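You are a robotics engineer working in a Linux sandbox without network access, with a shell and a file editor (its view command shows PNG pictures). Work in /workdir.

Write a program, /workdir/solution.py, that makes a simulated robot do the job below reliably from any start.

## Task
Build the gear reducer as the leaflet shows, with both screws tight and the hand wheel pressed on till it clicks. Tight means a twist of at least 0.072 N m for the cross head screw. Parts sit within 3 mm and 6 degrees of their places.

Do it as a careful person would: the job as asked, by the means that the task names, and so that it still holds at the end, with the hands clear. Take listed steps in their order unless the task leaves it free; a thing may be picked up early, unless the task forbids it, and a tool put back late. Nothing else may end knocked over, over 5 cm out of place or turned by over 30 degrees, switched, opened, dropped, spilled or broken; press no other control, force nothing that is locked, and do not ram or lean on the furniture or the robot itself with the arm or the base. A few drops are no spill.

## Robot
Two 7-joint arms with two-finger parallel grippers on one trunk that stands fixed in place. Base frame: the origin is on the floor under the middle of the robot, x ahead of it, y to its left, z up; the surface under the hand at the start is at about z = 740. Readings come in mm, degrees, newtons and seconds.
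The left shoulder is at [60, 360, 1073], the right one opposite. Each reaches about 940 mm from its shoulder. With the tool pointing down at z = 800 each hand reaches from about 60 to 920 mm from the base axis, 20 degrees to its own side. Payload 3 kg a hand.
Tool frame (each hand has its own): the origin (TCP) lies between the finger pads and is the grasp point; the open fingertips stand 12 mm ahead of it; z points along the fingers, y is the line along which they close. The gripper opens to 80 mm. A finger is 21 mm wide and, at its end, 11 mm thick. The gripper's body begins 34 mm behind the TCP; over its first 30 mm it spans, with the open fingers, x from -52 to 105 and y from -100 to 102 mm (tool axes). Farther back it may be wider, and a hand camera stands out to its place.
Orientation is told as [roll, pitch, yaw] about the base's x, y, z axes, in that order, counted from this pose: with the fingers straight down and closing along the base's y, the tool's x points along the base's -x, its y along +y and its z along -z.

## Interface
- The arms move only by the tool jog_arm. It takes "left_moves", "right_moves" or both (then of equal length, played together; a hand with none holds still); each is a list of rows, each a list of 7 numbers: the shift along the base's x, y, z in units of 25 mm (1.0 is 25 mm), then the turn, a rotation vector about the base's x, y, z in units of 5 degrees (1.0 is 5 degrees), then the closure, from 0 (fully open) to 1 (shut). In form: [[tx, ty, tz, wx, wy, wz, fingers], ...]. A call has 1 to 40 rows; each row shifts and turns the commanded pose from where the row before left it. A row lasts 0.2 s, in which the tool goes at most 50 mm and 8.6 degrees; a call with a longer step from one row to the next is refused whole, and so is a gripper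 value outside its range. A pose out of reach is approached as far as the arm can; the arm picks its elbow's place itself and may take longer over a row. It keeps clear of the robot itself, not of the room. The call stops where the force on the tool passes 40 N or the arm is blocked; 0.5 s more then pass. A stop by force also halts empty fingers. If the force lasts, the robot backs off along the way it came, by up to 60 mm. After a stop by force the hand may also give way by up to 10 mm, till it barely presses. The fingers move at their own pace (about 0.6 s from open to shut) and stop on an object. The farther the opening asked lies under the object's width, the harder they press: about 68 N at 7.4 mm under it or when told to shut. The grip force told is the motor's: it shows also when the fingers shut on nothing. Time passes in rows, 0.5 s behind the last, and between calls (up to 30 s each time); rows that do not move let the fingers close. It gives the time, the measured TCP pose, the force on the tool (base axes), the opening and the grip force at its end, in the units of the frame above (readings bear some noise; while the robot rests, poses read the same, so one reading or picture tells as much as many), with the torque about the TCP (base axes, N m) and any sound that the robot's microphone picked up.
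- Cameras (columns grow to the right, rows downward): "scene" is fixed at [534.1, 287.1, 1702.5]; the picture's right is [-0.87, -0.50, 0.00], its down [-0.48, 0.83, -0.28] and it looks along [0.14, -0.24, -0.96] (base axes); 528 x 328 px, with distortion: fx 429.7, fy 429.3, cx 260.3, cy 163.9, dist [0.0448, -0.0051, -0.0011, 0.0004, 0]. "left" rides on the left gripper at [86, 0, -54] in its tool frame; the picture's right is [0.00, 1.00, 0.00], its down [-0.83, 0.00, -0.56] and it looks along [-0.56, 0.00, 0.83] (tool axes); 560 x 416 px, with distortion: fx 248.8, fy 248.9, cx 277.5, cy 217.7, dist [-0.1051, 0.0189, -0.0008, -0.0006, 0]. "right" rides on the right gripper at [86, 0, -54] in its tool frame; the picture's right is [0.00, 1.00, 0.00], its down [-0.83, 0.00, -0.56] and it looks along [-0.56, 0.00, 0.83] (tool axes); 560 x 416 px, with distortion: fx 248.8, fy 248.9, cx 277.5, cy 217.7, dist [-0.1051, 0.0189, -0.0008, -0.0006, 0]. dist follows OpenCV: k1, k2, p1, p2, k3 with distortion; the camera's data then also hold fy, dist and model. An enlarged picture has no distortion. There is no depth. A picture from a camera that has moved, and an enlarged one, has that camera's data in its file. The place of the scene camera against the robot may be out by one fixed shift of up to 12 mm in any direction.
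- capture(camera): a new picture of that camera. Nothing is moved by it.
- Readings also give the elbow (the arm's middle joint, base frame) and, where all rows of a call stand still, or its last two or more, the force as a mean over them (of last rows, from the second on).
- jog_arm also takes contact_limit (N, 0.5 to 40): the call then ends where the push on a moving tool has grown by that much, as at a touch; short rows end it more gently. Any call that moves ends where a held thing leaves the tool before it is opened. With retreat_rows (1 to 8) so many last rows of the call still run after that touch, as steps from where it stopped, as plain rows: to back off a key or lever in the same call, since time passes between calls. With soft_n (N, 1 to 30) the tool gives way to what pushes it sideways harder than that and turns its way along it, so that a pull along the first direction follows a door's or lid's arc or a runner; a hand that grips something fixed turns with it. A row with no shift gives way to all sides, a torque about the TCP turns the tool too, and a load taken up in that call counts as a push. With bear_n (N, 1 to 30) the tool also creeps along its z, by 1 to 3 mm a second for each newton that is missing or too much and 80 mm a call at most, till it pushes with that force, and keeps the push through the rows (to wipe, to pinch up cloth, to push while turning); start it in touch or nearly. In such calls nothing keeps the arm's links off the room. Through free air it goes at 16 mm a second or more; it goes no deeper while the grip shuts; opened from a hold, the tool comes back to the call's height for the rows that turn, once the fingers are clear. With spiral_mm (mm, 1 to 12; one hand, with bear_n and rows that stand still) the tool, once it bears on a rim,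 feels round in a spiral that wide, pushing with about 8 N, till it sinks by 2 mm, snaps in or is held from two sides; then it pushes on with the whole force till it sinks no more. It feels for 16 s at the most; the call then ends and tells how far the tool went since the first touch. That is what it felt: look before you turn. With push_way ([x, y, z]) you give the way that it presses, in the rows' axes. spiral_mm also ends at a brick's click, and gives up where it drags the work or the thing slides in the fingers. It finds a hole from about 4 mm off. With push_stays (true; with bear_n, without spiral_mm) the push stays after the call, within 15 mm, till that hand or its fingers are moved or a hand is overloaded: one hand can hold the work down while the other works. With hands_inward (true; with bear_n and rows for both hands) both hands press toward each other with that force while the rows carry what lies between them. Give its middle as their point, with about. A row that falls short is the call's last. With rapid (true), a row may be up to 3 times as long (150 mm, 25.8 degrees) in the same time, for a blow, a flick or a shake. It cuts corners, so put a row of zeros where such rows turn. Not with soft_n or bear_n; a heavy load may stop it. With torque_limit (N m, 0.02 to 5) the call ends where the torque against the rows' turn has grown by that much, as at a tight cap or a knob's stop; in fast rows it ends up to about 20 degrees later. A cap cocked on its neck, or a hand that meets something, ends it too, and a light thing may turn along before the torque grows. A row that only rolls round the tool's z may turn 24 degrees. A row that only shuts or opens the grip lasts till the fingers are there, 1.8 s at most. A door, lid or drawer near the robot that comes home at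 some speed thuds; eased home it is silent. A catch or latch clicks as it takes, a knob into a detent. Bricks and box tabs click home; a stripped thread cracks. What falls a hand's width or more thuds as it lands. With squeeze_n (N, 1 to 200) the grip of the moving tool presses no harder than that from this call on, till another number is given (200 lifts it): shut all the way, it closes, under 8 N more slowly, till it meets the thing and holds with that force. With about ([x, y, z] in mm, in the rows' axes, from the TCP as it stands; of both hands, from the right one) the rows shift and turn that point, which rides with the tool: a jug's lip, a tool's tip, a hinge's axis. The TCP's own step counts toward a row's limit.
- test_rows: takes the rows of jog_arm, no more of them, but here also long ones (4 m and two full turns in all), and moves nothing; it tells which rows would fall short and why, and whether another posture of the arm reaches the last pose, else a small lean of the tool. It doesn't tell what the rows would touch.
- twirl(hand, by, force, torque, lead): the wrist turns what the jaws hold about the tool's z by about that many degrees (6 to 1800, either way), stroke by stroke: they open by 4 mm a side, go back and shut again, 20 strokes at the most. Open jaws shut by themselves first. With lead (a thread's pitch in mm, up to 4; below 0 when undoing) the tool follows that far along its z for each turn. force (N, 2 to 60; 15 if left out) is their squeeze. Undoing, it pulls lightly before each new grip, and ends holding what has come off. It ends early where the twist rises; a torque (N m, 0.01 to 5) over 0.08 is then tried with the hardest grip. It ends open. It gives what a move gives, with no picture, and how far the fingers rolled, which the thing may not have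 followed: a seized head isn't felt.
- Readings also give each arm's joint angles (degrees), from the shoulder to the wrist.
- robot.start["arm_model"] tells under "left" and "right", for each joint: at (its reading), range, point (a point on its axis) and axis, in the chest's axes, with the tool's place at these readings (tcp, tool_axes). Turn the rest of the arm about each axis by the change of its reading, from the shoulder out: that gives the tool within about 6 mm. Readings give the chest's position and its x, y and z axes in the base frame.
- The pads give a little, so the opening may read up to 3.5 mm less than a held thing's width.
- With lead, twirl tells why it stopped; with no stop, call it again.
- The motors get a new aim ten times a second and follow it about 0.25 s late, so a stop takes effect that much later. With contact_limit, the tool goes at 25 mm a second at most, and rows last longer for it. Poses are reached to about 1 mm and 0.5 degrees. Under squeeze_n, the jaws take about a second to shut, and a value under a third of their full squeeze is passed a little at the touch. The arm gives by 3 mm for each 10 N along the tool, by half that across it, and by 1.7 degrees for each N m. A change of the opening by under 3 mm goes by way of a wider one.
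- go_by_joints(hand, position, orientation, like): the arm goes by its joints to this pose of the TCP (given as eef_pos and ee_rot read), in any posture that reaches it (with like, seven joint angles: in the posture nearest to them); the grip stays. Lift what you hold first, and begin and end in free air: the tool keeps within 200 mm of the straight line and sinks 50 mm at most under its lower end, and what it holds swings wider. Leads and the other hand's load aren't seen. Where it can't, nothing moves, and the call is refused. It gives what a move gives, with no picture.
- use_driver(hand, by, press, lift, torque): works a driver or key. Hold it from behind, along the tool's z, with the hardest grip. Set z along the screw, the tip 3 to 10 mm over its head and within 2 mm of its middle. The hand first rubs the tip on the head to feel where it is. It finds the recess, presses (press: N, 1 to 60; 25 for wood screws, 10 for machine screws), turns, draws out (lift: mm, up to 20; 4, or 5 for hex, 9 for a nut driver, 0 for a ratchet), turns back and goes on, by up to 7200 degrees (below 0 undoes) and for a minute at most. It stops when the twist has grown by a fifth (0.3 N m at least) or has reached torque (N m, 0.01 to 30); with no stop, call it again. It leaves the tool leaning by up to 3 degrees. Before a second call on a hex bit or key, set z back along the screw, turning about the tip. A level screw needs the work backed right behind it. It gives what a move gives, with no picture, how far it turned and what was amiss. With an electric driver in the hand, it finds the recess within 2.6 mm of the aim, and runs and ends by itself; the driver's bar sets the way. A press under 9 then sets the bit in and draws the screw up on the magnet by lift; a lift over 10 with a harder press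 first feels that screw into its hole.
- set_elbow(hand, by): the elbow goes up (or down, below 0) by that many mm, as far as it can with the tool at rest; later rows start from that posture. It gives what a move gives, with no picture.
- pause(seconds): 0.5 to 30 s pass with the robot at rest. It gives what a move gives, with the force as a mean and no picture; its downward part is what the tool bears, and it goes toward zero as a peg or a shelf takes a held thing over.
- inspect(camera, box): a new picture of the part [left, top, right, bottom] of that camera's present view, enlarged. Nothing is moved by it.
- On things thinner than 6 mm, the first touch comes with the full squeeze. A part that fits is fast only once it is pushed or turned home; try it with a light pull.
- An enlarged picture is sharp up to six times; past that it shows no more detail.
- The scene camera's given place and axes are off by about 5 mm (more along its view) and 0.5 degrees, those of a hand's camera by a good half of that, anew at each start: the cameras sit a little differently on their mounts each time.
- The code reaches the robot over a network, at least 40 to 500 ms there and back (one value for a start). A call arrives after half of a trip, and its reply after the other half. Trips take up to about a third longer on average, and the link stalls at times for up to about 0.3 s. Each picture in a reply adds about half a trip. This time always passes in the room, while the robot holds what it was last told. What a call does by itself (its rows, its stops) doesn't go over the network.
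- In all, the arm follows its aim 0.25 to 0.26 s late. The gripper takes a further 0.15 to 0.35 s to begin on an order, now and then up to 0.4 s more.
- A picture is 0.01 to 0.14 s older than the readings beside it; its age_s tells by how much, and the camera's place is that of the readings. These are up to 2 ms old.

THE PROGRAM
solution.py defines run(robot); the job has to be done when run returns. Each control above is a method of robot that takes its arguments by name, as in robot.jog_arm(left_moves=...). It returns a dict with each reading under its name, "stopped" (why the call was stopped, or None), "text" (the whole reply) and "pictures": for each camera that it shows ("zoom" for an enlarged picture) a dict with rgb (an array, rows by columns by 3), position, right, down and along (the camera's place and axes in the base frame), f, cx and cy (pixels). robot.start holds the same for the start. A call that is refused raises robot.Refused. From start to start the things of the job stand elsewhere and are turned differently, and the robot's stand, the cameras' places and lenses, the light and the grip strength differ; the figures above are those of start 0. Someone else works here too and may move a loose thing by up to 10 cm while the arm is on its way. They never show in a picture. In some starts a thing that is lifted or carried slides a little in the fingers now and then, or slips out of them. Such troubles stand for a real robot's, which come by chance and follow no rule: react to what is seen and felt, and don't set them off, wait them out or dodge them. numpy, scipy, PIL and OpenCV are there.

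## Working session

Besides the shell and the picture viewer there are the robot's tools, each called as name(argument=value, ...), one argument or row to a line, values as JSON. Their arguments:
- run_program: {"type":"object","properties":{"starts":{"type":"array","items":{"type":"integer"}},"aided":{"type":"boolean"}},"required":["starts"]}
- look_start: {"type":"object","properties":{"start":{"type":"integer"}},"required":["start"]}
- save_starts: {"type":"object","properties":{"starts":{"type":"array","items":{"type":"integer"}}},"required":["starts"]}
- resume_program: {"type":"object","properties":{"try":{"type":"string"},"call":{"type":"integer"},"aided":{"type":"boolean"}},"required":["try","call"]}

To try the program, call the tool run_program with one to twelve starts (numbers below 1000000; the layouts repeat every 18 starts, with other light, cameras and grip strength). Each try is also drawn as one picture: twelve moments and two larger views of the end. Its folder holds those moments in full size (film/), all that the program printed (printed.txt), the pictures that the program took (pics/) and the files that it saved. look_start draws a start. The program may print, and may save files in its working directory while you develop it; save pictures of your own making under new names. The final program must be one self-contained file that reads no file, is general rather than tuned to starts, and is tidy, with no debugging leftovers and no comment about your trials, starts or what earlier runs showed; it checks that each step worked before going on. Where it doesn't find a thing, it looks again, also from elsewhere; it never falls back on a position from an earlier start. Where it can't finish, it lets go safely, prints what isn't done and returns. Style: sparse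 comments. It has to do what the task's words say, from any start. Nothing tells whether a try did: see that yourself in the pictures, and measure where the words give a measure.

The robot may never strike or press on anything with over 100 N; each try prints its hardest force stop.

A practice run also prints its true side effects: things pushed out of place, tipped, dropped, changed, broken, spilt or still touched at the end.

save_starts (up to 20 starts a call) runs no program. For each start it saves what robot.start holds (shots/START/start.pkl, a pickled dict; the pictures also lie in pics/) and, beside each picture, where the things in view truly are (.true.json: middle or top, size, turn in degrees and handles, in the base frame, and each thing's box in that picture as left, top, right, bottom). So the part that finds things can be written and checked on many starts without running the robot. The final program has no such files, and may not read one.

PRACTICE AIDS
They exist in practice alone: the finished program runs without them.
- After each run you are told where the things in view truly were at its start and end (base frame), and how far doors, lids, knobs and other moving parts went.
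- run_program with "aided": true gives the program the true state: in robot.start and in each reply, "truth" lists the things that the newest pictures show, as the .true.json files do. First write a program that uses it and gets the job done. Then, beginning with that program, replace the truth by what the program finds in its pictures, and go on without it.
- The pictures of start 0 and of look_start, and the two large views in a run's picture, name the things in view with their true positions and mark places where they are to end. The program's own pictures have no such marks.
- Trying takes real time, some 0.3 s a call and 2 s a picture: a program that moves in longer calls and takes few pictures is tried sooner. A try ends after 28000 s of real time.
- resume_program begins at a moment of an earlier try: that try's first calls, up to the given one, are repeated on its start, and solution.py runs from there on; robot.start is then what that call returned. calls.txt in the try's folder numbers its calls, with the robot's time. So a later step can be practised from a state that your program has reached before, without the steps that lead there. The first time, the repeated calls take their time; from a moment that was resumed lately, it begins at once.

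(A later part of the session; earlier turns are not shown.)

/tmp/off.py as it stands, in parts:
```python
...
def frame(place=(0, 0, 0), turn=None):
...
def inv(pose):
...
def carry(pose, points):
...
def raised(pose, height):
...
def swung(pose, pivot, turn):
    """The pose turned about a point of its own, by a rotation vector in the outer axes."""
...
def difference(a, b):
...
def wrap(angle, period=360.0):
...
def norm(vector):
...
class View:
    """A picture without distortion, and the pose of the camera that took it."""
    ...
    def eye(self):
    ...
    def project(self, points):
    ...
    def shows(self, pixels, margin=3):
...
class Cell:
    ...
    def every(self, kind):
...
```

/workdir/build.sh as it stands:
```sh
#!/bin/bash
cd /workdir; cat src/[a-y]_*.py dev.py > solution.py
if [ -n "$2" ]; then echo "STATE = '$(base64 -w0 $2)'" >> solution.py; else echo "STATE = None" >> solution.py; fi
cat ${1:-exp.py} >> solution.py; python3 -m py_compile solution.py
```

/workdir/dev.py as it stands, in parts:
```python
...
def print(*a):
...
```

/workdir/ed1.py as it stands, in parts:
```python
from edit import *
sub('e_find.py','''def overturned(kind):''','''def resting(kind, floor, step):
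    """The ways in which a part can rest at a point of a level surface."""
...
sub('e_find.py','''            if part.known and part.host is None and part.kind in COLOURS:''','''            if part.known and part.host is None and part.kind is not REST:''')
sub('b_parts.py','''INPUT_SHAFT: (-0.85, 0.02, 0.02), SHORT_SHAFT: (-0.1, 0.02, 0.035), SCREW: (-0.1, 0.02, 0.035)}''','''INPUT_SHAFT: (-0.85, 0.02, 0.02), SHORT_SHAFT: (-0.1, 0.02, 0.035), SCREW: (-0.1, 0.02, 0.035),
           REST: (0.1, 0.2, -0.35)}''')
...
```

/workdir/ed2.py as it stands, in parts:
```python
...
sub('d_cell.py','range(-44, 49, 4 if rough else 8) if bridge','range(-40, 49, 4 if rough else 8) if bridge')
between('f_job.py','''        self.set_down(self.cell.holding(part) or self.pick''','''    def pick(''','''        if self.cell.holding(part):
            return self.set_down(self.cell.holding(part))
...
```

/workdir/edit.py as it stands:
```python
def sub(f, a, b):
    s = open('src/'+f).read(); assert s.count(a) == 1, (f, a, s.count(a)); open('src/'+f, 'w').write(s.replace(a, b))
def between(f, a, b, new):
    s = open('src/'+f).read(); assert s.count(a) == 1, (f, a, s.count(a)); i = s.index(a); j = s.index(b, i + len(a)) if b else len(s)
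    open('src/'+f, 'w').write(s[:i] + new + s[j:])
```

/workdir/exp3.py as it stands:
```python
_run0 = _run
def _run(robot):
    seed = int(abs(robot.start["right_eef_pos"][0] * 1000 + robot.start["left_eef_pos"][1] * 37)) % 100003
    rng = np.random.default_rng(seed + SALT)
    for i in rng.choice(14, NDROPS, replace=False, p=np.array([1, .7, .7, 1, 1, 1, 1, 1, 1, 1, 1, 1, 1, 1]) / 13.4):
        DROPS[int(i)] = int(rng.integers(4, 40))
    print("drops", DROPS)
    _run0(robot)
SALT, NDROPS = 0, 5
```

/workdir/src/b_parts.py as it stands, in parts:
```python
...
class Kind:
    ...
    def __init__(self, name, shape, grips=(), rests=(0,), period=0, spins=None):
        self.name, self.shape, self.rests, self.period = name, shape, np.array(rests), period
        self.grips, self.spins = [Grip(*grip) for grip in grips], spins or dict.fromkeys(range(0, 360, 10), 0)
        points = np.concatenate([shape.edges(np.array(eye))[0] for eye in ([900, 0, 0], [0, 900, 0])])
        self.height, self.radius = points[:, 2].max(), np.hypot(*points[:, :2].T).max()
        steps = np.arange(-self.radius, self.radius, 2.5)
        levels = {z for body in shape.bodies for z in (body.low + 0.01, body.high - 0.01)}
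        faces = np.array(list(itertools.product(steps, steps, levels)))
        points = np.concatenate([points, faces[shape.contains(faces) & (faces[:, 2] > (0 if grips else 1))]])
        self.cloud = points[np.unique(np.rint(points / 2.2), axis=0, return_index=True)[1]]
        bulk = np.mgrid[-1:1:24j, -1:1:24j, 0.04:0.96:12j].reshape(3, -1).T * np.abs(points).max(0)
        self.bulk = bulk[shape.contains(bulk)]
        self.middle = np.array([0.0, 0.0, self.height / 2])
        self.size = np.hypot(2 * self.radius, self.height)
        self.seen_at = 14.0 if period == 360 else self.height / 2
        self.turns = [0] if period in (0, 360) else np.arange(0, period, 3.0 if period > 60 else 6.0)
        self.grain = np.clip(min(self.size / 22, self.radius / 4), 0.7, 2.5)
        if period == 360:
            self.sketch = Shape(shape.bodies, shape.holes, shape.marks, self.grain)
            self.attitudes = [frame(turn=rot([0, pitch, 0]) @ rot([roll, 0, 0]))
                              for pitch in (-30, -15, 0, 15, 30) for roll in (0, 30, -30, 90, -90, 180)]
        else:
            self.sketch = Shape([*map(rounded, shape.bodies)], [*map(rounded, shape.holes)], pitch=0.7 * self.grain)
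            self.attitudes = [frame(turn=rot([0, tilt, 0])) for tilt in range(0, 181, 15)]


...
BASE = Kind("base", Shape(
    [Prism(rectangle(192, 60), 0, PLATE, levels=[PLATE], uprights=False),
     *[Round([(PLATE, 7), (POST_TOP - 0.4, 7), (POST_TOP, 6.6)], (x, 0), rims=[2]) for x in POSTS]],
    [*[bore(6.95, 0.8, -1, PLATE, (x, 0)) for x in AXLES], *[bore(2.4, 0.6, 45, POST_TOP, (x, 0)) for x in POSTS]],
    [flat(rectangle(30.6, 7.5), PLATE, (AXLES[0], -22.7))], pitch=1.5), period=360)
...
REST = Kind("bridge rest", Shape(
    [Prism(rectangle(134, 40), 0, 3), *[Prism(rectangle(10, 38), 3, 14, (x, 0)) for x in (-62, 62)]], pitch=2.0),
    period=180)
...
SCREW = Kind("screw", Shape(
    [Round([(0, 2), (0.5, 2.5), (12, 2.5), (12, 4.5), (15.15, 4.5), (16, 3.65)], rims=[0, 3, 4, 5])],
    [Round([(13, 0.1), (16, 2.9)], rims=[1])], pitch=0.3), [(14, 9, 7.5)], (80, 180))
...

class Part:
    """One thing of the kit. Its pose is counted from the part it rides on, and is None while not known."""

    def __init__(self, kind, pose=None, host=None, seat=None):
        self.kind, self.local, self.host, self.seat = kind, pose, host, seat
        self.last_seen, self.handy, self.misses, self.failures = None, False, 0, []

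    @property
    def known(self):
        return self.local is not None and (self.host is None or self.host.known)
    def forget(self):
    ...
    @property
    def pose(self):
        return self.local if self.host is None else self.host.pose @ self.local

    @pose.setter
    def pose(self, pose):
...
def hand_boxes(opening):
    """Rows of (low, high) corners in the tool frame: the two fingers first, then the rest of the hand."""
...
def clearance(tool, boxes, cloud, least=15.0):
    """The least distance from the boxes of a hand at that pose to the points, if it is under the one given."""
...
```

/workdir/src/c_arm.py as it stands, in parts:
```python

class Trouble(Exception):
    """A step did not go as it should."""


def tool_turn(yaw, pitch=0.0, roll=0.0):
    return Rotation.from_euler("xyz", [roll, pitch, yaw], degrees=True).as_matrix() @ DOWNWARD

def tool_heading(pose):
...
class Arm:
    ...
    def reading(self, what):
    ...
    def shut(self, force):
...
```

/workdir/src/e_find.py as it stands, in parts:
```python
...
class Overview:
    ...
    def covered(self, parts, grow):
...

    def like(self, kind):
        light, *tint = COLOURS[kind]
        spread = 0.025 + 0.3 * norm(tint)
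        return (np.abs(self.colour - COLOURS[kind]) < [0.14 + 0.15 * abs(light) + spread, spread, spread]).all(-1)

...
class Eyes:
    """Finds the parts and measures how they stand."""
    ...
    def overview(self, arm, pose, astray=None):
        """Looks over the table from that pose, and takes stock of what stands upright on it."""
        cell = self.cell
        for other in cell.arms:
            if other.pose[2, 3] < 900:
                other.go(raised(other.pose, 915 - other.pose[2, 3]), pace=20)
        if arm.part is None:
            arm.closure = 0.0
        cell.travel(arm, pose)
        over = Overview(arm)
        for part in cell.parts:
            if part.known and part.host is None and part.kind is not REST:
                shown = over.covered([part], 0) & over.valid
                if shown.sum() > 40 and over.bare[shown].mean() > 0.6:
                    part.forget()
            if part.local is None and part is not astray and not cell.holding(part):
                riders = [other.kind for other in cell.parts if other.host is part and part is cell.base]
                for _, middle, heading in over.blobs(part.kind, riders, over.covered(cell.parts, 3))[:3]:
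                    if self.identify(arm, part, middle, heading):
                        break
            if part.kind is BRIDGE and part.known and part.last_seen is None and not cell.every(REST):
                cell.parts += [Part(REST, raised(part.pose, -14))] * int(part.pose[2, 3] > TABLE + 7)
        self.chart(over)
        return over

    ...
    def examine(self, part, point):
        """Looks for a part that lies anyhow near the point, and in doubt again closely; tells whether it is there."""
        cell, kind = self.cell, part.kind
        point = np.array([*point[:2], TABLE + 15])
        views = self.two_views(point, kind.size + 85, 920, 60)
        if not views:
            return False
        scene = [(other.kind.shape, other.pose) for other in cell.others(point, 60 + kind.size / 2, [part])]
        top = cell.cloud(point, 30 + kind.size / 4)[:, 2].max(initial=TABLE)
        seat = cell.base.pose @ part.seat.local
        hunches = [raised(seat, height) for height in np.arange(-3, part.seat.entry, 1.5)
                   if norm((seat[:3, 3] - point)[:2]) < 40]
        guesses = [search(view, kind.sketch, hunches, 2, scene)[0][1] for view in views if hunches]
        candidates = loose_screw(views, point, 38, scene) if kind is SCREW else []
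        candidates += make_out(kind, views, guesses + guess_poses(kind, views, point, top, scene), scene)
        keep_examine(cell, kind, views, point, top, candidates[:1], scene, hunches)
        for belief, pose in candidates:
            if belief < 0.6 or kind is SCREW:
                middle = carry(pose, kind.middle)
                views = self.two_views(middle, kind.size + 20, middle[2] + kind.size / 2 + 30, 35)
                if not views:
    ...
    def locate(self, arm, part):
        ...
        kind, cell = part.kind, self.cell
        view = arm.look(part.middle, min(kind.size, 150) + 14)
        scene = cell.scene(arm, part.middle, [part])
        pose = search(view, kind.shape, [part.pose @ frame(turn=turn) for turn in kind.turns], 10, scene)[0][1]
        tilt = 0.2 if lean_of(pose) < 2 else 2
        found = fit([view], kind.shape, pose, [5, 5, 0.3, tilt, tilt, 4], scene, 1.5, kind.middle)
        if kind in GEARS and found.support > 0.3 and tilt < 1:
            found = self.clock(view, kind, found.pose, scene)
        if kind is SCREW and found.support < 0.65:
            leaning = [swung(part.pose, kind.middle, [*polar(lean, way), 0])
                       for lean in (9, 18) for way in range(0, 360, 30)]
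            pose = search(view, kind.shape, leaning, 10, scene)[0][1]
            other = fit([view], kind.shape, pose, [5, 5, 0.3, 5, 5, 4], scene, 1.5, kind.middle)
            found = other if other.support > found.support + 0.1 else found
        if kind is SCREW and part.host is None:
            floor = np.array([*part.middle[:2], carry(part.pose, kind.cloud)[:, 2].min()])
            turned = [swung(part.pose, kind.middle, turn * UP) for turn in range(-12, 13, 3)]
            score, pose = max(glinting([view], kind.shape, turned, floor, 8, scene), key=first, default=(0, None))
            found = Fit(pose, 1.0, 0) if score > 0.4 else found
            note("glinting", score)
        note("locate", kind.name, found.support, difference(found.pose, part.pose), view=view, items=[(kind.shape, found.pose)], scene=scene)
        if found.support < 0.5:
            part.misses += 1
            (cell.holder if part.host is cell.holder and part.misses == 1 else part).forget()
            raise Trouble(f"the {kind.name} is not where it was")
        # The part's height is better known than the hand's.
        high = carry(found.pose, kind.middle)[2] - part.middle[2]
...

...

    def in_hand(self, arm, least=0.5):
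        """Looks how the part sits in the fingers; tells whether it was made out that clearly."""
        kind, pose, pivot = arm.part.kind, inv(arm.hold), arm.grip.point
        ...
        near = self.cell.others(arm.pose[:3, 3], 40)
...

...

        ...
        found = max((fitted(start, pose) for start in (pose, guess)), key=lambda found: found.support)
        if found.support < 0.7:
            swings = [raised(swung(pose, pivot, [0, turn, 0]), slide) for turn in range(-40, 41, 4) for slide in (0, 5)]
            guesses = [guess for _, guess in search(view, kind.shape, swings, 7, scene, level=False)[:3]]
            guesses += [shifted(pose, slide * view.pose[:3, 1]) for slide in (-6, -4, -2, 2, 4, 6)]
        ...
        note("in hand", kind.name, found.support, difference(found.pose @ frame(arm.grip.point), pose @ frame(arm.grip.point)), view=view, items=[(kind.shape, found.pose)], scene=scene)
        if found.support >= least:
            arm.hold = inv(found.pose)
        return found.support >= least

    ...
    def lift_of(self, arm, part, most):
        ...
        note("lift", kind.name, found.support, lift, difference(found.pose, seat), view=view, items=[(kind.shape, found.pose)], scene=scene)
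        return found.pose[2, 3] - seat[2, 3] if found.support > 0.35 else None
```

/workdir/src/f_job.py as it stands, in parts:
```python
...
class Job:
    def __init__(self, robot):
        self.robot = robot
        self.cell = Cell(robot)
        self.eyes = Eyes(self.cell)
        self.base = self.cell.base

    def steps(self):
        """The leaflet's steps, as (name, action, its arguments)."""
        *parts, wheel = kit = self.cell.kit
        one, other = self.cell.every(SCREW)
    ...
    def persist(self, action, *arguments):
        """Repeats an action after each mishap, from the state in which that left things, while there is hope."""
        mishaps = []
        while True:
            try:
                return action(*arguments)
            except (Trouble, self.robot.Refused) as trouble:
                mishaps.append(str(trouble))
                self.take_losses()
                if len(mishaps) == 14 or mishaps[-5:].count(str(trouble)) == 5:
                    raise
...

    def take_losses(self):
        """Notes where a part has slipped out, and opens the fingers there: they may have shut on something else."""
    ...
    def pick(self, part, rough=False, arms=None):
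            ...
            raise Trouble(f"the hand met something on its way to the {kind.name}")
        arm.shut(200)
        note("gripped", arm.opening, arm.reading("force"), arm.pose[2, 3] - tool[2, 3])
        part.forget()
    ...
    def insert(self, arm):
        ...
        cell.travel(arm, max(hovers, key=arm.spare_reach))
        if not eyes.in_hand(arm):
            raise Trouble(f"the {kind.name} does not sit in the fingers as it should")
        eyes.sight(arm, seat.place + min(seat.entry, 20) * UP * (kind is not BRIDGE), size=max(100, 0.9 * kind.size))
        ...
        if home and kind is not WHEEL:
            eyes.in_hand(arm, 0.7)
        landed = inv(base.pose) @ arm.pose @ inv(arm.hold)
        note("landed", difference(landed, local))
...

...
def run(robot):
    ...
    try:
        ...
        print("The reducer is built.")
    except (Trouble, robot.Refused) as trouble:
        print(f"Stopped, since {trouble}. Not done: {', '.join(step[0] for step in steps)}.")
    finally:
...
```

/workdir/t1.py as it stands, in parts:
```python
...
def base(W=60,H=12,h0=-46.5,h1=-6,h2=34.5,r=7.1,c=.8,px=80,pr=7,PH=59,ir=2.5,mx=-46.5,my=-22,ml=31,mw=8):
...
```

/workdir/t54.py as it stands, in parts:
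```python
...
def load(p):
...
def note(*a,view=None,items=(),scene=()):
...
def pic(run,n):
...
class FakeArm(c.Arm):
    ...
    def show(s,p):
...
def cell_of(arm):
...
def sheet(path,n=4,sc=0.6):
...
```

```bash
cd /workdir && cp -r src src_bak8 && python3 - <<'E'
from edit import *
# crash: unknown poses become a mishap
sub('b_parts.py','''    def pose(self):
        return self.local if''','''    def pose(self):
        if not self.known:
            raise Trouble(f"the {self.kind.name} has been lost from sight")
        return self.local if''')
sub('c_arm.py','''class Trouble(Exception):
    """A step did not go as it should."""


''','')
sub('b_parts.py','''class Part:
''','''class Trouble(Exception):
    """A step did not go as it should."""


class Part:
''')
sub('b_parts.py','''        self.seen_at = ''','''        # The edges of a tiny part are easily matched by chance.
        self.proof = 0.5 if self.size > 20 else 0.64
        self.seen_at = ''')
sub('e_find.py','''            if part.known and part.host is None and part.kind is not REST:
                shown = over.covered([part], 0) & over.valid
                if shown.sum() > 40 and over.bare[shown].mean() > 0.6:
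                    part.forget()
''','''            if part.known and part.host is None and part.kind is not REST and over.lacks(part):
                part.forget()
''')
sub('e_find.py','''    def like(self, kind):''','''    def lacks(self, part):
        """Whether the part's place is well in view and shows bare table."""
        shown = self.covered([part], 0) & self.valid
        framed = self.view.shows(self.view.project(carry(part.pose, part.kind.cloud))).mean()
        return framed > 0.8 and shown.sum() > 40 and self.bare[shown].mean() > 0.6

    def like(self, kind):''')
sub('e_find.py','''        seat = cell.base.pose @ part.seat.local
        hunches = [raised(seat, height) for height in np.arange(-3, part.seat.entry, 1.5)
                   if norm((seat[:3, 3] - point)[:2]) < 40]
''','''        seats = [cell.base.pose @ part.seat.local] if cell.base.known else []
        hunches = [raised(seat, height) for seat in seats for height in np.arange(-3, part.seat.entry, 1.5)
                   if norm((seat[:3, 3] - point)[:2]) < 40]
''')
sub('e_find.py','''        if kind is SCREW and found.support < 0.65:''','''        if kind is SCREW and found.support < 0.75:''')
sub('e_find.py','''            found = other if other.support > found.support + 0.1 else found''','''            found = other if other.support > found.support + 0.05 else found''')
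sub('e_find.py','''        if found.support < 0.5:
            part.misses''','''        if found.support < kind.proof:
            part.misses''')
sub('e_find.py','''    def in_hand(self, arm, least=0.5):
        """Looks how the part sits in the fingers; tells whether it was made out that clearly."""''','''    def in_hand(self, arm, least=0.0):
        """Looks how the part sits in the fingers, and notes it if that is clear enough; tells whether it is seen."""''')
sub('e_find.py','''        if found.support < 0.7:
            swings = [raised(swung(pose, pivot, [0, turn, 0]), slide) for turn in range(-40, 41, 4) for slide in (0, 5)]
''','''        if found.support < kind.proof + 0.17:
            rolls = (0, -11, 11) if kind is SCREW else [0]
            swings = [raised(swung(pose, pivot, [roll, turn, 0]), slide)
                      for roll in rolls for turn in range(-40, 41, 4) for slide in (0, 5)]
''')
sub('e_find.py','''        if found.support >= least:
            arm.hold = inv(found.pose)
        return found.support >= least''','''        if found.support >= max(least, kind.proof):
            arm.hold = inv(found.pose)
        return found.support >= kind.proof''')
sub('e_find.py','''if found.support > 0.35 else None''','''if found.support > kind.proof - 0.02 else None''')
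sub('f_job.py','''        if not eyes.in_hand(arm):
            raise''','''        planned = arm.hold
        if not eyes.in_hand(arm) or norm(difference(arm.hold, planned)[3:]) > 18:
            raise''')
sub('f_job.py','''            eyes.in_hand(arm, 0.7)
''','''            home = eyes.in_hand(arm, 0.7)
''')
sub('f_job.py','''        arm.shut(200)
        note("gripped", arm.opening,''','''        arm.shut(25)
        note("touched", arm.opening, arm.reading("grasp_force"), arm.reading("force"))
        arm.shut(200)
        note("gripped", arm.opening, arm.reading("grasp_force"),''')
E
cat > t56.py <<'E'
from t54 import *
import pickle
print({k.name:round(k.size,1) for k in (c.SCREW,c.SPACER,c.BUSH)})
arm=FakeArm(); cell=cell_of(arm); eyes=c.Eyes(cell)
s=cell.every(c.SCREW)[0]
for run,ids in (('040_start500',(91,93,97)),('033_start202',(86,)),('033_start209',(91,93)),('034_start206',(26,27))):
    try: N=pickle.load(open(f'runs/{run}/notes.pkl','rb'))
    except Exception as e: print(run,e); continue
    for i in ids:
        n=N[i]; print(run,n['txt'][:40])
        arm.pose=np.eye(4)
        v=c.View(dict(rgb=n['rgb'],f=n['f'],cx=n['centre'][0],cy=n['centre'][1]),n['pose'])
        arm.look=lambda *a,**k:v
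        arm.op=7.5; arm.part=s; arm.grip=c.SCREW.grips[0]; arm.hold=c.frame([0,0,14+7.5],c.tool_turn(0))
        import time; t=time.time(); print(eyes.in_hand(arm),round(time.time()-t,1))
    del N
sheet('/tmp/b.png')
# finger against the post, start 527
arm=FakeArm(); arm.show(pic('042_start527','048')); base=c.frame([658,81,740],-61)
tool=c.frame(c.carry(base,[-46.3,0,26.6]),arm.pose[:3,:3]); print('heading',c.tool_heading(tool),'rel',c.wrap(c.tool_heading(tool)+90+61,180))
cl=c.carry(base,c.BASE.cloud); cl=cl[cl[:,2]>757]
print([round(c.clearance(tool,c.hand_boxes(o),cl),1) for o in (19,26)], c.carry(c.inv(tool),c.carry(base,[-80,0,59])))
E
OMP_NUM_THREADS=1 python3 t54.py 2>&1 | grep -v "    base"; OMP_NUM_THREADS=1 python3 t56.py
```

```text
    locate screw 0.79 [ 3.14 -6.11  0.91  4.49 13.26 -0.21]
    locate screw 0.58 [10.73 -9.2  -0.1   0.03 -0.01  0.  ]
the screw is not where it was
    in hand screw 0.48 [-3.2  -2.1  -2.77 -1.21 -5.07 -0.05]
False
    in hand screw 0.53 [-6.72 -2.83 -3.05  0.11 28.49 -0.03]
False
    lift screw 0.52 0.0 [-0.01 -0.01 -0.64 -0.02  0.22  0.04]
322 None
    lift screw 0.56 1.5 [-0.13 -0.22  1.74  0.72 -0.13 -0.53]
372 None
    lift screw 0.43 0.0 [ 0.12  0.22 -0.17 -0.44  0.39 -0.06]
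480 None
    lift screw 0.46 0.0 [ 0.08  0.28 -0.27 -0.6   0.26 -0.31]
490 None
    lift screw 0.48 0.0 [ 0.    0.05  1.58 -0.15  0.01 -0.05]
499 None
    lift screw 0.46 1.5 [-0.01 -0.03  1.84  0.39 -0.07 -0.14]
517 None
    lift screw 0.49 0.0 [ 0.27  0.19  0.12 -0.6   0.69  0.37]
625 None
{'screw': np.float64(18.4), 'spacer': np.float64(23.3), 'bush': np.float64(26.1)}
040_start500 in hand screw 0.50 [-0.66  0.56 -0.38  1
    in hand screw 0.91 [-1.22  0.11 -0.29 10.8  -2.46 -0.09]
True 3.2
040_start500 in hand screw 0.82 [ 0.34 -0.48 -0.95  5
    in hand screw 0.58 [ 0.43 -0.63 -2.09  4.62  3.96 -0.14]
False 3.9
040_start500 in hand screw 0.76 [-0.4   0.04 -0.45 -0
    in hand screw 0.77 [-0.51  0.04 -0.37 -0.61  3.02  0.  ]
True 4.1
033_start202 [Errno 2] No such file or directory: 'runs/033_start202/notes.pkl'
033_start209 [Errno 2] No such file or directory: 'runs/033_start209/notes.pkl'
034_start206 in hand screw 0.45 [ -2.32   0.05   0.62
    in hand screw 0.87 [-0.3   0.08  2.68  2.14 -0.22  0.02]
True 3.3
034_start206 in hand screw 0.47 [-2.26  0.05 -1.    0
    in hand screw 0.86 [-0.29  0.07  2.67  2.12 -0.2   0.02]
True 3.1
heading -20.372198406728504 rel -49.3721984067285
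[np.float64(4.1), np.float64(4.1)] [ 29.79  22.04 -28.5 ]
```

View /tmp/b.png

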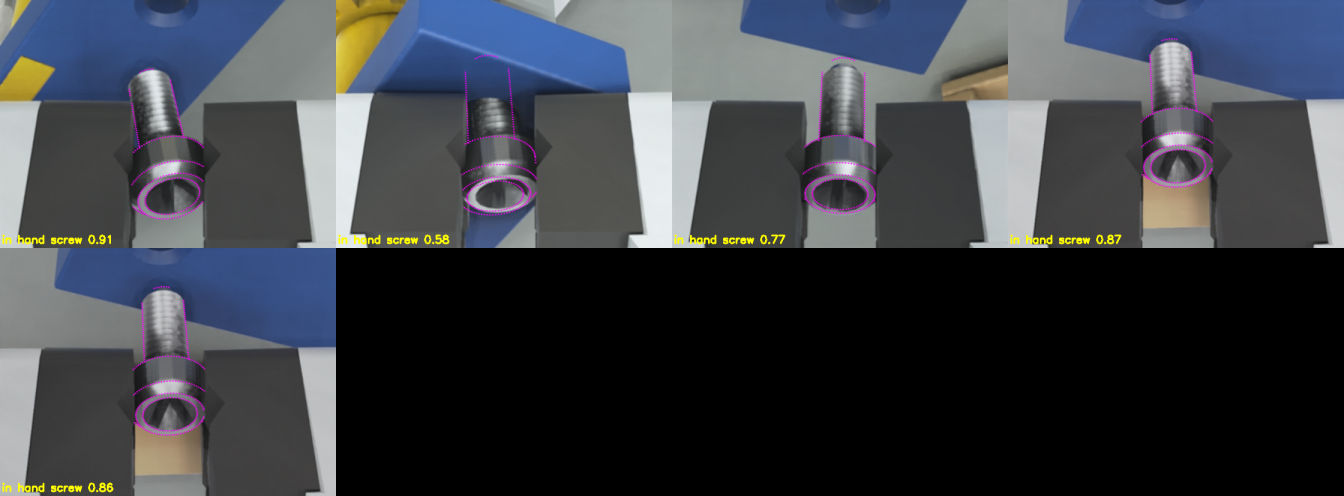

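```bash
cd /workdir && python3 - <<'E'
from edit import *
sub('f_job.py','''        self.base = self.cell.base

''','''        self.base = self.cell.base
        # A picture that makes no sense may end in a numerical error.
        self.mishaps = (Trouble, robot.Refused, np.linalg.LinAlgError)

''')
sub('f_job.py','''        mishaps = []
        while True:''','''        told = []
        while True:''')
sub('f_job.py','''            except (Trouble, self.robot.Refused) as trouble:
                mishaps.append(str(trouble))
                self.take_losses()
                if len(mishaps) == 14 or mishaps[-5:].count(str(trouble)) == 5:''','''            except self.mishaps as trouble:
                told.append(str(trouble))
                self.take_losses()
                if len(told) == 14 or told[-5:].count(str(trouble)) == 5:''')
sub('f_job.py','''                except (Trouble, self.robot.Refused) as trouble:
                    print(f"While''','''                except self.mishaps as trouble:
                    print(f"While''')
sub('f_job.py','''    except (Trouble, robot.Refused) as trouble:
        print(f"Stopped''','''    except job.mishaps as trouble:
        print(f"Stopped''')
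sub('f_job.py','''        self.robot = robot
        self.cell''','''        self.cell''')
E
grep -n "self.robot" src/f_job.py; sed -i 's/^SALT, NDROPS = .*/SALT, NDROPS = 1, 4/' exp3.py; python3 strip.py /tmp/clean_t.py; ./build.sh exp3.py
```

```text
unused in lines {'hollow', 'eye'}
unused in lines {'hollow', 'eye'}
2109 lines
```

run_program(
  starts=[400,401,405,407,409,411,413],
  aided=true,
)

```text
start 400: the program ran to its end; ended at 1636 s after 678 calls; force stops 0; side effects: none; picture: runs/043_start400/film.png
truly, at the start (base frame, mm): reducer base middle [706.0, 31.0, 769.0], turned -87.0 degrees; flanged bush middle [702.0, 178.0, 748.0], turned -97.0 degrees; input shaft middle [798.0, 402.0, 783.0], turned -80.0 degrees; flanged bush middle [701.0, 269.0, 748.0], turned -64.0 degrees; short shaft middle [806.0, 359.0, 774.0], turned -80.0 degrees; flanged bush middle [732.0, 332.0, 748.0], turned -88.0 degrees; short shaft middle [813.0, 317.0, 774.0], turned -80.0 degrees; pinion gear middle [564.0, 115.0, 757.0], turned -88.0 degrees; double gear middle [579.0, 207.0, 757.0], turned -97.0 degrees; gear spacer middle [759.0, -101.0, 747.0], turned -118.0 degrees; output gear middle [587.0, -153.0, 751.0], turned -90.0 degrees; bearing bridge middle [808.0, 66.0, 758.0], turned -95.0 degrees; cross head screw middle [821.0, 274.0, 757.0], turned -80.0 degrees; cross head screw middle [828.0, 232.0, 757.0], turned -80.0 degrees; hand wheel middle [832.0, -105.0, 749.0], turned -95.0 degrees; cross screwdriver middle [697.0, -335.0, 755.0], turned -27.0 degrees
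truly, at the end (base frame, mm): reducer base middle [708.0, 33.0, 769.0], turned -90.0 degrees; flanged bush middle [707.0, 79.0, 754.0], turned 145.0 degrees; input shaft middle [707.0, 79.0, 789.0], turned 55.0 degrees; short shaft middle [708.0, 39.0, 780.0], turned -93.0 degrees; flanged bush middle [708.0, -2.0, 754.0], turned -179.0 degrees; short shaft middle [708.0, -2.0, 780.0], turned -89.0 degrees; pinion gear middle [707.0, 79.0, 779.0], turned -65.0 degrees; double gear middle [708.0, 39.0, 779.0], turned -90.0 degrees; gear spacer middle [707.0, -2.0, 768.0], turned -118.0 degrees; output gear middle [708.0, -1.0, 786.0], turned -90.0 degrees; bearing bridge middle [708.0, 33.0, 803.0], turned -90.0 degrees; cross head screw middle [707.0, 113.0, 803.0], turned -149.0 degrees; cross head screw middle [708.0, -47.0, 803.0], turned -103.0 degrees; hand wheel middle [707.0, 79.0, 823.0], turned -69.0 degrees; cross screwdriver middle [697.0, -335.0, 755.0], turned -27.0 degrees
[0s] drops {3: 26, 13: 6, 9: 5, 1: 28}
[189s] SLIP input shaft [701.9, 76.2, 831.9]
[189s] Trying again: the left hand did not get where it was sent.
[194s] Trying again: the left hand met something.
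[199s] Trying again: the left hand met something.
[218s] Trying again: the input shaft can't be brought home with this hold.
[279s] SLIP input shaft [665.9, 224.1, 870.6]
[283s] Trying again: the input shaft slipped out of the fingers.
[552s] Trying again: the pinion is not where it was.
[699s] SLIP output gear [587.1, -153.8, 815.6]
[702s] Trying again: the output gear slipped out of the fingers.
[947s] Trying again: the screw did not go home.
[952s] Trying again: the screw does not sit in the fingers as it should.
[960s] Trying again: the screw does not sit in the fingers as it should.
[992s] Trying again: the screw can't be brought home with this hold.
[1571s] SLIP hand wheel [832.0, -104.5, 820.7]
[1574s] Trying again: the hand wheel slipped out of the fingers.
[1628s] The reducer is built.

start 401: the program ran to its end; ended at 1216 s after 520 calls; force stops 0; side effects: none; picture: runs/043_start401/film.png
truly, at the start (base frame, mm): reducer base middle [658.0, 81.0, 769.0], turned -61.0 degrees; flanged bush middle [686.0, 244.0, 748.0], turned -112.0 degrees; input shaft middle [845.0, 404.0, 783.0], turned -94.0 degrees; flanged bush middle [758.0, 240.0, 748.0], turned -75.0 degrees; short shaft middle [842.0, 361.0, 774.0], turned -94.0 degrees; flanged bush middle [721.0, 341.0, 748.0], turned -81.0 degrees; short shaft middle [839.0, 318.0, 774.0], turned -94.0 degrees; pinion gear middle [580.0, 215.0, 757.0], turned -67.0 degrees; double gear middle [629.0, 314.0, 757.0], turned -78.0 degrees; gear spacer middle [679.0, -83.0, 747.0], turned -99.0 degrees; output gear middle [669.0, -207.0, 751.0], turned -89.0 degrees; bearing bridge middle [805.0, 81.0, 758.0], turned -98.0 degrees; cross head screw middle [836.0, 275.0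, 757.0], turned -94.0 degrees; hand wheel middle [733.0, -139.0, 749.0], turned -127.0 degrees; cross screwdriver middle [683.0, -337.0, 755.0], turned -29.0 degrees; bridge rest middle [805.0, 81.0, 747.0], turned -98.0 degrees
truly, at the end (base frame, mm): reducer base middle [657.0, 84.0, 769.0], turned -63.0 degrees; input shaft middle [636.0, 125.0, 789.0], turned -121.0 degrees; flanged bush middle [635.0, 125.0, 754.0], turned -93.0 degrees; short shaft middle [654.0, 89.0, 780.0], turned -119.0 degrees; flanged bush middle [672.0, 53.0, 754.0], turned -123.0 degrees; short shaft middle [673.0, 53.0, 780.0], turned -68.0 degrees; pinion gear middle [636.0, 125.0, 780.0], turned -57.0 degrees; double gear middle [654.0, 89.0, 779.0], turned -122.0 degrees; gear spacer middle [673.0, 53.0, 768.0], turned -52.0 degrees; output gear middle [673.0, 53.0, 786.0], turned -71.0 degrees; bearing bridge middle [657.0, 84.0, 803.0], turned -63.0 degrees; cross head screw middle [621.0, 155.0, 803.0], turned -124.0 degrees; cross head screw middle [693.0, 13.0, 803.0], turned -158.0 degrees; hand wheel middle [636.0, 125.0, 823.0], turned -100.0 degrees; cross screwdriver middle [683.0, -337.0, 755.0], turned -29.0 degrees
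[0s] drops {4: 32, 12: 33, 5: 31, 11: 14}
[574s] SLIP screw [702.8, 198.6, 865.9]
[578s] Trying again: the screw slipped out of the fingers.
[1208s] The reducer is built.

start 405: the program ran to its end; ended at 1712 s after 648 calls; force stops 0; side effects: none; picture: runs/043_start405/film.png
truly, at the start (base frame, mm): reducer base middle [638.0, 48.0, 769.0], turned -127.0 degrees; flanged bush middle [730.0, 192.0, 748.0], turned -106.0 degrees; input shaft middle [791.0, 336.0, 783.0], turned -87.0 degrees; flanged bush middle [860.0, 227.0, 748.0], turned -115.0 degrees; short shaft middle [793.0, 293.0, 774.0], turned -87.0 degrees; flanged bush middle [674.0, 356.0, 748.0], turned -88.0 degrees; short shaft middle [795.0, 250.0, 774.0], turned -87.0 degrees; pinion gear middle [605.0, 190.0, 757.0], turned -107.0 degrees; double gear middle [640.0, 285.0, 757.0], turned -97.0 degrees; gear spacer middle [684.0, -145.0, 747.0], turned -81.0 degrees; output gear middle [578.0, -91.0, 751.0], turned -91.0 degrees; bearing bridge middle [791.0, 23.0, 758.0], turned -67.0 degrees; hand wheel middle [772.0, -119.0, 749.0], turned -61.0 degrees; cross screwdriver middle [762.0, -318.0, 755.0], turned -34.0 degrees; shaft holder middle [795.0, 251.0, 748.0], turned -87.0 degrees
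truly, at the end (base frame, mm): reducer base middle [638.0, 48.0, 769.0], turned -127.0 degrees; flanged bush middle [666.0, 85.0, 754.0], turned -57.0 degrees; short shaft middle [642.0, 52.0, 780.0], turned -105.0 degrees; flanged bush middle [617.0, 20.0, 754.0], turned 94.0 degrees; short shaft middle [618.0, 20.0, 780.0], turned -120.0 degrees; pinion gear middle [666.0, 84.0, 779.0], turned -133.0 degrees; double gear middle [642.0, 52.0, 779.0], turned -166.0 degrees; output gear middle [618.0, 20.0, 786.0], turned -64.0 degrees; bearing bridge middle [639.0, 47.0, 803.0], turned -127.0 degrees; cross head screw middle [686.0, 111.0, 803.0], turned -125.0 degrees; cross head screw middle [590.0, -16.0, 803.0], turned -143.0 degrees; hand wheel middle [666.0, 84.0, 823.0], turned -61.0 degrees; cross screwdriver middle [762.0, -318.0, 755.0], turned -34.0 degrees
[0s] drops {3: 26, 11: 18, 13: 24, 0: 19}
[81s] SLIP bush [663.5, 84.7, 799.9]
[84s] Trying again: the bush slipped out of the fingers.
[224s] SLIP input shaft [667.9, 85.0, 830.4]
[224s] Trying again: the left hand did not get where it was sent.
[230s] Trying again: the left hand met something.
[238s] Trying again: the left hand met something.
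[246s] SLIP input shaft [662.6, 268.0, 865.5]
[249s] Trying again: the input shaft slipped out of the fingers.
[299s] Trying again: the input shaft is not where it was.
[941s] SLIP screw [685.1, 114.1, 849.5]
[945s] Trying again: the screw slipped out of the fingers.
[1634s] SLIP hand wheel [668.3, 85.3, 859.3]
[1637s] Trying again: the hand wheel slipped out of the fingers.
[1705s] The reducer is built.

start 407: the program ran to its end; ended at 2094 s after 705 calls; force stops 0; side effects: none; picture: runs/043_start407/film.png
truly, at the start (base frame, mm): reducer base middle [660.0, 29.0, 769.0], turned -90.0 degrees; flanged bush middle [715.0, 162.0, 748.0], turned -59.0 degrees; input shaft middle [807.0, 336.0, 783.0], turned -96.0 degrees; flanged bush middle [734.0, 220.0, 748.0], turned -121.0 degrees; short shaft middle [803.0, 293.0, 774.0], turned -96.0 degrees; flanged bush middle [701.0, 279.0, 748.0], turned -102.0 degrees; short shaft middle [798.0, 250.0, 774.0], turned -96.0 degrees; pinion gear middle [632.0, 234.0, 757.0], turned -74.0 degrees; double gear middle [638.0, 352.0, 757.0], turned -92.0 degrees; gear spacer middle [586.0, -54.0, 747.0], turned -57.0 degrees; output gear middle [632.0, -215.0, 751.0], turned -75.0 degrees; bearing bridge middle [785.0, -22.0, 758.0], turned -110.0 degrees; cross head screw middle [794.0, 207.0, 757.0], turned -96.0 degrees; cross head screw middle [789.0, 165.0, 757.0], turned -96.0 degrees; hand wheel middle [807.0, -150.0, 749.0], turned -75.0 degrees; cross screwdriver middle [840.0, -318.0, 755.0], turned -17.0 degrees
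truly, at the end (base frame, mm): reducer base middle [657.0, 30.0, 769.0], turned -89.0 degrees; flanged bush middle [656.0, 77.0, 754.0], turned -59.0 degrees; input shaft middle [656.0, 77.0, 789.0], turned -89.0 degrees; short shaft middle [657.0, 36.0, 780.0], turned -90.0 degrees; flanged bush middle [657.0, -5.0, 754.0], turned -163.0 degrees; short shaft middle [657.0, -5.0, 780.0], turned -100.0 degrees; pinion gear middle [656.0, 76.0, 779.0], turned -88.0 degrees; double gear middle [657.0, 36.0, 779.0], turned 90.0 degrees; gear spacer middle [657.0, -5.0, 768.0], turned -75.0 degrees; output gear middle [657.0, -5.0, 786.0], turned -35.0 degrees; bearing bridge middle [657.0, 30.0, 803.0], turned -89.0 degrees; cross head screw middle [656.0, 110.0, 803.0], turned -175.0 degrees; cross head screw middle [658.0, -50.0, 803.0], turned -174.0 degrees; hand wheel middle [656.0, 77.0, 823.0], turned -54.0 degrees
[0s] drops {11: 14, 7: 20, 3: 39, 6: 17}
[50s] Trying again: the bush is not where it was.
[314s] SLIP spacer [659.0, -5.5, 848.9]
[318s] Trying again: the spacer slipped out of the fingers.
[408s] SLIP double gear [656.6, 56.2, 895.4]
[411s] Trying again: the double gear slipped out of the fingers.
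[510s] Trying again: the fingers missed the double gear.
[1036s] Trying again: the double gear is nowhere to be seen.
[1424s] SLIP screw [673.7, 122.9, 858.0]
[1428s] Trying again: the screw slipped out of the fingers.
[2088s] The reducer is built.

start 409: the program ran to its end; ended at 1548 s after 553 calls; force stops 0; side effects: none; picture: runs/043_start409/film.png
truly, at the start (base frame, mm): reducer base middle [672.0, 36.0, 769.0], turned -87.0 degrees; flanged bush middle [725.0, 215.0, 748.0], turned -126.0 degrees; input shaft middle [859.0, 383.0, 783.0], turned -90.0 degrees; flanged bush middle [752.0, 146.0, 748.0], turned -57.0 degrees; short shaft middle [859.0, 340.0, 774.0], turned -90.0 degrees; flanged bush middle [729.0, 362.0, 748.0], turned -119.0 degrees; short shaft middle [858.0, 297.0, 774.0], turned -90.0 degrees; pinion gear middle [579.0, 145.0, 757.0], turned -88.0 degrees; double gear middle [669.0, 291.0, 757.0], turned -86.0 degrees; gear spacer middle [590.0, -46.0, 747.0], turned -92.0 degrees; output gear middle [687.0, -245.0, 751.0], turned -101.0 degrees; bearing bridge middle [794.0, 8.0, 758.0], turned -66.0 degrees; cross head screw middle [858.0, 254.0, 757.0], turned -90.0 degrees; hand wheel middle [830.0, -149.0, 749.0], turned -64.0 degrees; shaft holder middle [858.0, 298.0, 748.0], turned -90.0 degrees; bridge rest middle [794.0, 8.0, 747.0], turned -66.0 degrees
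truly, at the end (base frame, mm): reducer base middle [672.0, 38.0, 769.0], turned -88.0 degrees; input shaft middle [670.0, 84.0, 789.0], turned -102.0 degrees; flanged bush middle [670.0, 84.0, 754.0], turned -76.0 degrees; short shaft middle [672.0, 44.0, 780.0], turned -88.0 degrees; flanged bush middle [673.0, 3.0, 754.0], turned -178.0 degrees; short shaft middle [673.0, 3.0, 780.0], turned -147.0 degrees; pinion gear middle [670.0, 84.0, 780.0], turned -158.0 degrees; double gear middle [672.0, 44.0, 779.0], turned -147.0 degrees; gear spacer middle [673.0, 3.0, 768.0], turned -70.0 degrees; output gear middle [674.0, 3.0, 786.0], turned -84.0 degrees; bearing bridge middle [672.0, 37.0, 803.0], turned -88.0 degrees; cross head screw middle [669.0, 118.0, 803.0], turned -171.0 degrees; cross head screw middle [675.0, -42.0, 803.0], turned -162.0 degrees; hand wheel middle [670.0, 84.0, 823.0], turned -43.0 degrees; cross screwdriver middle [782.0, -331.0, 755.0], turned -11.0 degrees
[0s] drops {2: 12, 8: 6, 3: 35, 5: 22}
[164s] SLIP bush [713.4, 257.9, 849.5]
[168s] Trying again: the bush slipped out of the fingers.
[353s] SLIP short shaft [672.7, 1.7, 847.5]
[357s] Trying again: the short shaft slipped out of the fingers.
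[707s] SLIP pinion [579.3, 144.4, 842.9]
[711s] Trying again: the pinion slipped out of the fingers.
[1540s] The reducer is built.

start 411: the program ran to its end; ended at 1358 s after 538 calls; force stops 0; side effects: none; picture: runs/043_start411/film.png
truly, at the start (base frame, mm): reducer base middle [661.0, 57.0, 769.0], turned -111.0 degrees; flanged bush middle [749.0, 192.0, 748.0], turned -95.0 degrees; input shaft middle [811.0, 357.0, 783.0], turned -60.0 degrees; flanged bush middle [683.0, 250.0, 748.0], turned -85.0 degrees; short shaft middle [833.0, 320.0, 774.0], turned -60.0 degrees; flanged bush middle [704.0, 208.0, 748.0], turned -80.0 degrees; short shaft middle [854.0, 283.0, 774.0], turned -60.0 degrees; pinion gear middle [613.0, 256.0, 757.0], turned -54.0 degrees; double gear middle [661.0, 333.0, 757.0], turned -113.0 degrees; gear spacer middle [659.0, -112.0, 747.0], turned -67.0 degrees; output gear middle [664.0, -194.0, 751.0], turned -128.0 degrees; bearing bridge middle [840.0, 61.0, 758.0], turned -90.0 degrees; hand wheel middle [761.0, -91.0, 749.0], turned -78.0 degrees; cross screwdriver middle [720.0, -329.0, 755.0], turned 20.0 degrees
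truly, at the end (base frame, mm): reducer base middle [659.0, 56.0, 769.0], turned -111.0 degrees; input shaft middle [676.0, 99.0, 789.0], turned -108.0 degrees; flanged bush middle [647.0, 24.0, 754.0], turned -141.0 degrees; short shaft middle [662.0, 62.0, 780.0], turned -115.0 degrees; short shaft middle [647.0, 24.0, 780.0], turned -64.0 degrees; pinion gear middle [676.0, 99.0, 779.0], turned -107.0 degrees; double gear middle [662.0, 62.0, 779.0], turned -170.0 degrees; gear spacer middle [648.0, 23.0, 768.0], turned -65.0 degrees; output gear middle [647.0, 24.0, 786.0], turned -65.0 degrees; bearing bridge middle [660.0, 56.0, 803.0], turned -111.0 degrees; cross head screw middle [688.0, 131.0, 803.0], turned 176.0 degrees; cross head screw middle [631.0, -19.0, 803.0], turned -120.0 degrees; hand wheel middle [676.0, 99.0, 823.0], turned -59.0 degrees; cross screwdriver middle [720.0, -329.0, 755.0], turned 20.0 degrees
[0s] drops {9: 29, 1: 16, 11: 13, 7: 4}
[164s] SLIP bush [663.0, 61.2, 836.5]
[168s] Trying again: the bush slipped out of the fingers.
[429s] SLIP double gear [661.6, 331.6, 813.2]
[433s] Trying again: the double gear slipped out of the fingers.
[625s] SLIP output gear [647.9, 25.9, 829.3]
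[634s] Trying again: the output gear slipped out of the fingers.
[746s] SLIP screw [790.8, 197.0, 867.1]
[750s] Trying again: the screw slipped out of the fingers.
[1351s] The reducer is built.

start 413: the program ran to its end; ended at 1272 s after 579 calls; force stops 0; side effects: none; picture: runs/043_start413/film.png
truly, at the start (base frame, mm): reducer base middle [702.0, 72.0, 769.0], turned -63.0 degrees; flanged bush middle [723.0, 217.0, 748.0], turned -120.0 degrees; input shaft middle [814.0, 393.0, 783.0], turned -87.0 degrees; flanged bush middle [813.0, 166.0, 748.0], turned -94.0 degrees; short shaft middle [816.0, 350.0, 774.0], turned -87.0 degrees; flanged bush middle [728.0, 327.0, 748.0], turned -122.0 degrees; short shaft middle [818.0, 307.0, 774.0], turned -87.0 degrees; pinion gear middle [576.0, 139.0, 757.0], turned -125.0 degrees; double gear middle [605.0, 299.0, 757.0], turned -111.0 degrees; gear spacer middle [697.0, -92.0, 747.0], turned -75.0 degrees; output gear middle [661.0, -194.0, 751.0], turned -99.0 degrees; bearing bridge middle [820.0, 22.0, 758.0], turned -92.0 degrees; hand wheel middle [753.0, -114.0, 749.0], turned -123.0 degrees; cross screwdriver middle [711.0, -305.0, 755.0], turned -23.0 degrees; shaft holder middle [818.0, 308.0, 748.0], turned -87.0 degrees
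truly, at the end (base frame, mm): reducer base middle [703.0, 71.0, 769.0], turned -65.0 degrees; flanged bush middle [684.0, 113.0, 754.0], turned -125.0 degrees; input shaft middle [684.0, 113.0, 789.0], turned -65.0 degrees; flanged bush middle [701.0, 77.0, 754.0], turned -90.0 degrees; short shaft middle [701.0, 77.0, 780.0], turned -147.0 degrees; flanged bush middle [718.0, 40.0, 754.0], turned -178.0 degrees; short shaft middle [718.0, 40.0, 780.0], turned -82.0 degrees; pinion gear middle [684.0, 113.0, 780.0], turned -125.0 degrees; double gear middle [701.0, 77.0, 779.0], turned -143.0 degrees; gear spacer middle [718.0, 40.0, 768.0], turned -21.0 degrees; output gear middle [718.0, 40.0, 786.0], turned -79.0 degrees; bearing bridge middle [704.0, 71.0, 803.0], turned -65.0 degrees; cross head screw middle [669.0, 144.0, 803.0], turned -134.0 degrees; cross head screw middle [738.0, -1.0, 803.0], turned -160.0 degrees; hand wheel middle [684.0, 113.0, 823.0], turned -111.0 degrees; cross screwdriver middle [711.0, -305.0, 755.0], turned -23.0 degrees
[0s] drops {7: 28, 4: 5, 10: 26, 13: 11}
[94s] SLIP bridge [651.8, 494.3, 791.8]
[98s] Trying again: the bridge slipped out of the fingers.
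[137s] Trying again: the bush is not where it was.
[288s] Trying again: the input shaft did not go home.
[324s] SLIP short shaft [815.1, 348.1, 845.7]
[328s] Trying again: the short shaft slipped out of the fingers.
[1210s] SLIP hand wheel [742.4, -73.6, 872.1]
[1214s] Trying again: the hand wheel slipped out of the fingers.
[1265s] The reducer is built.
```

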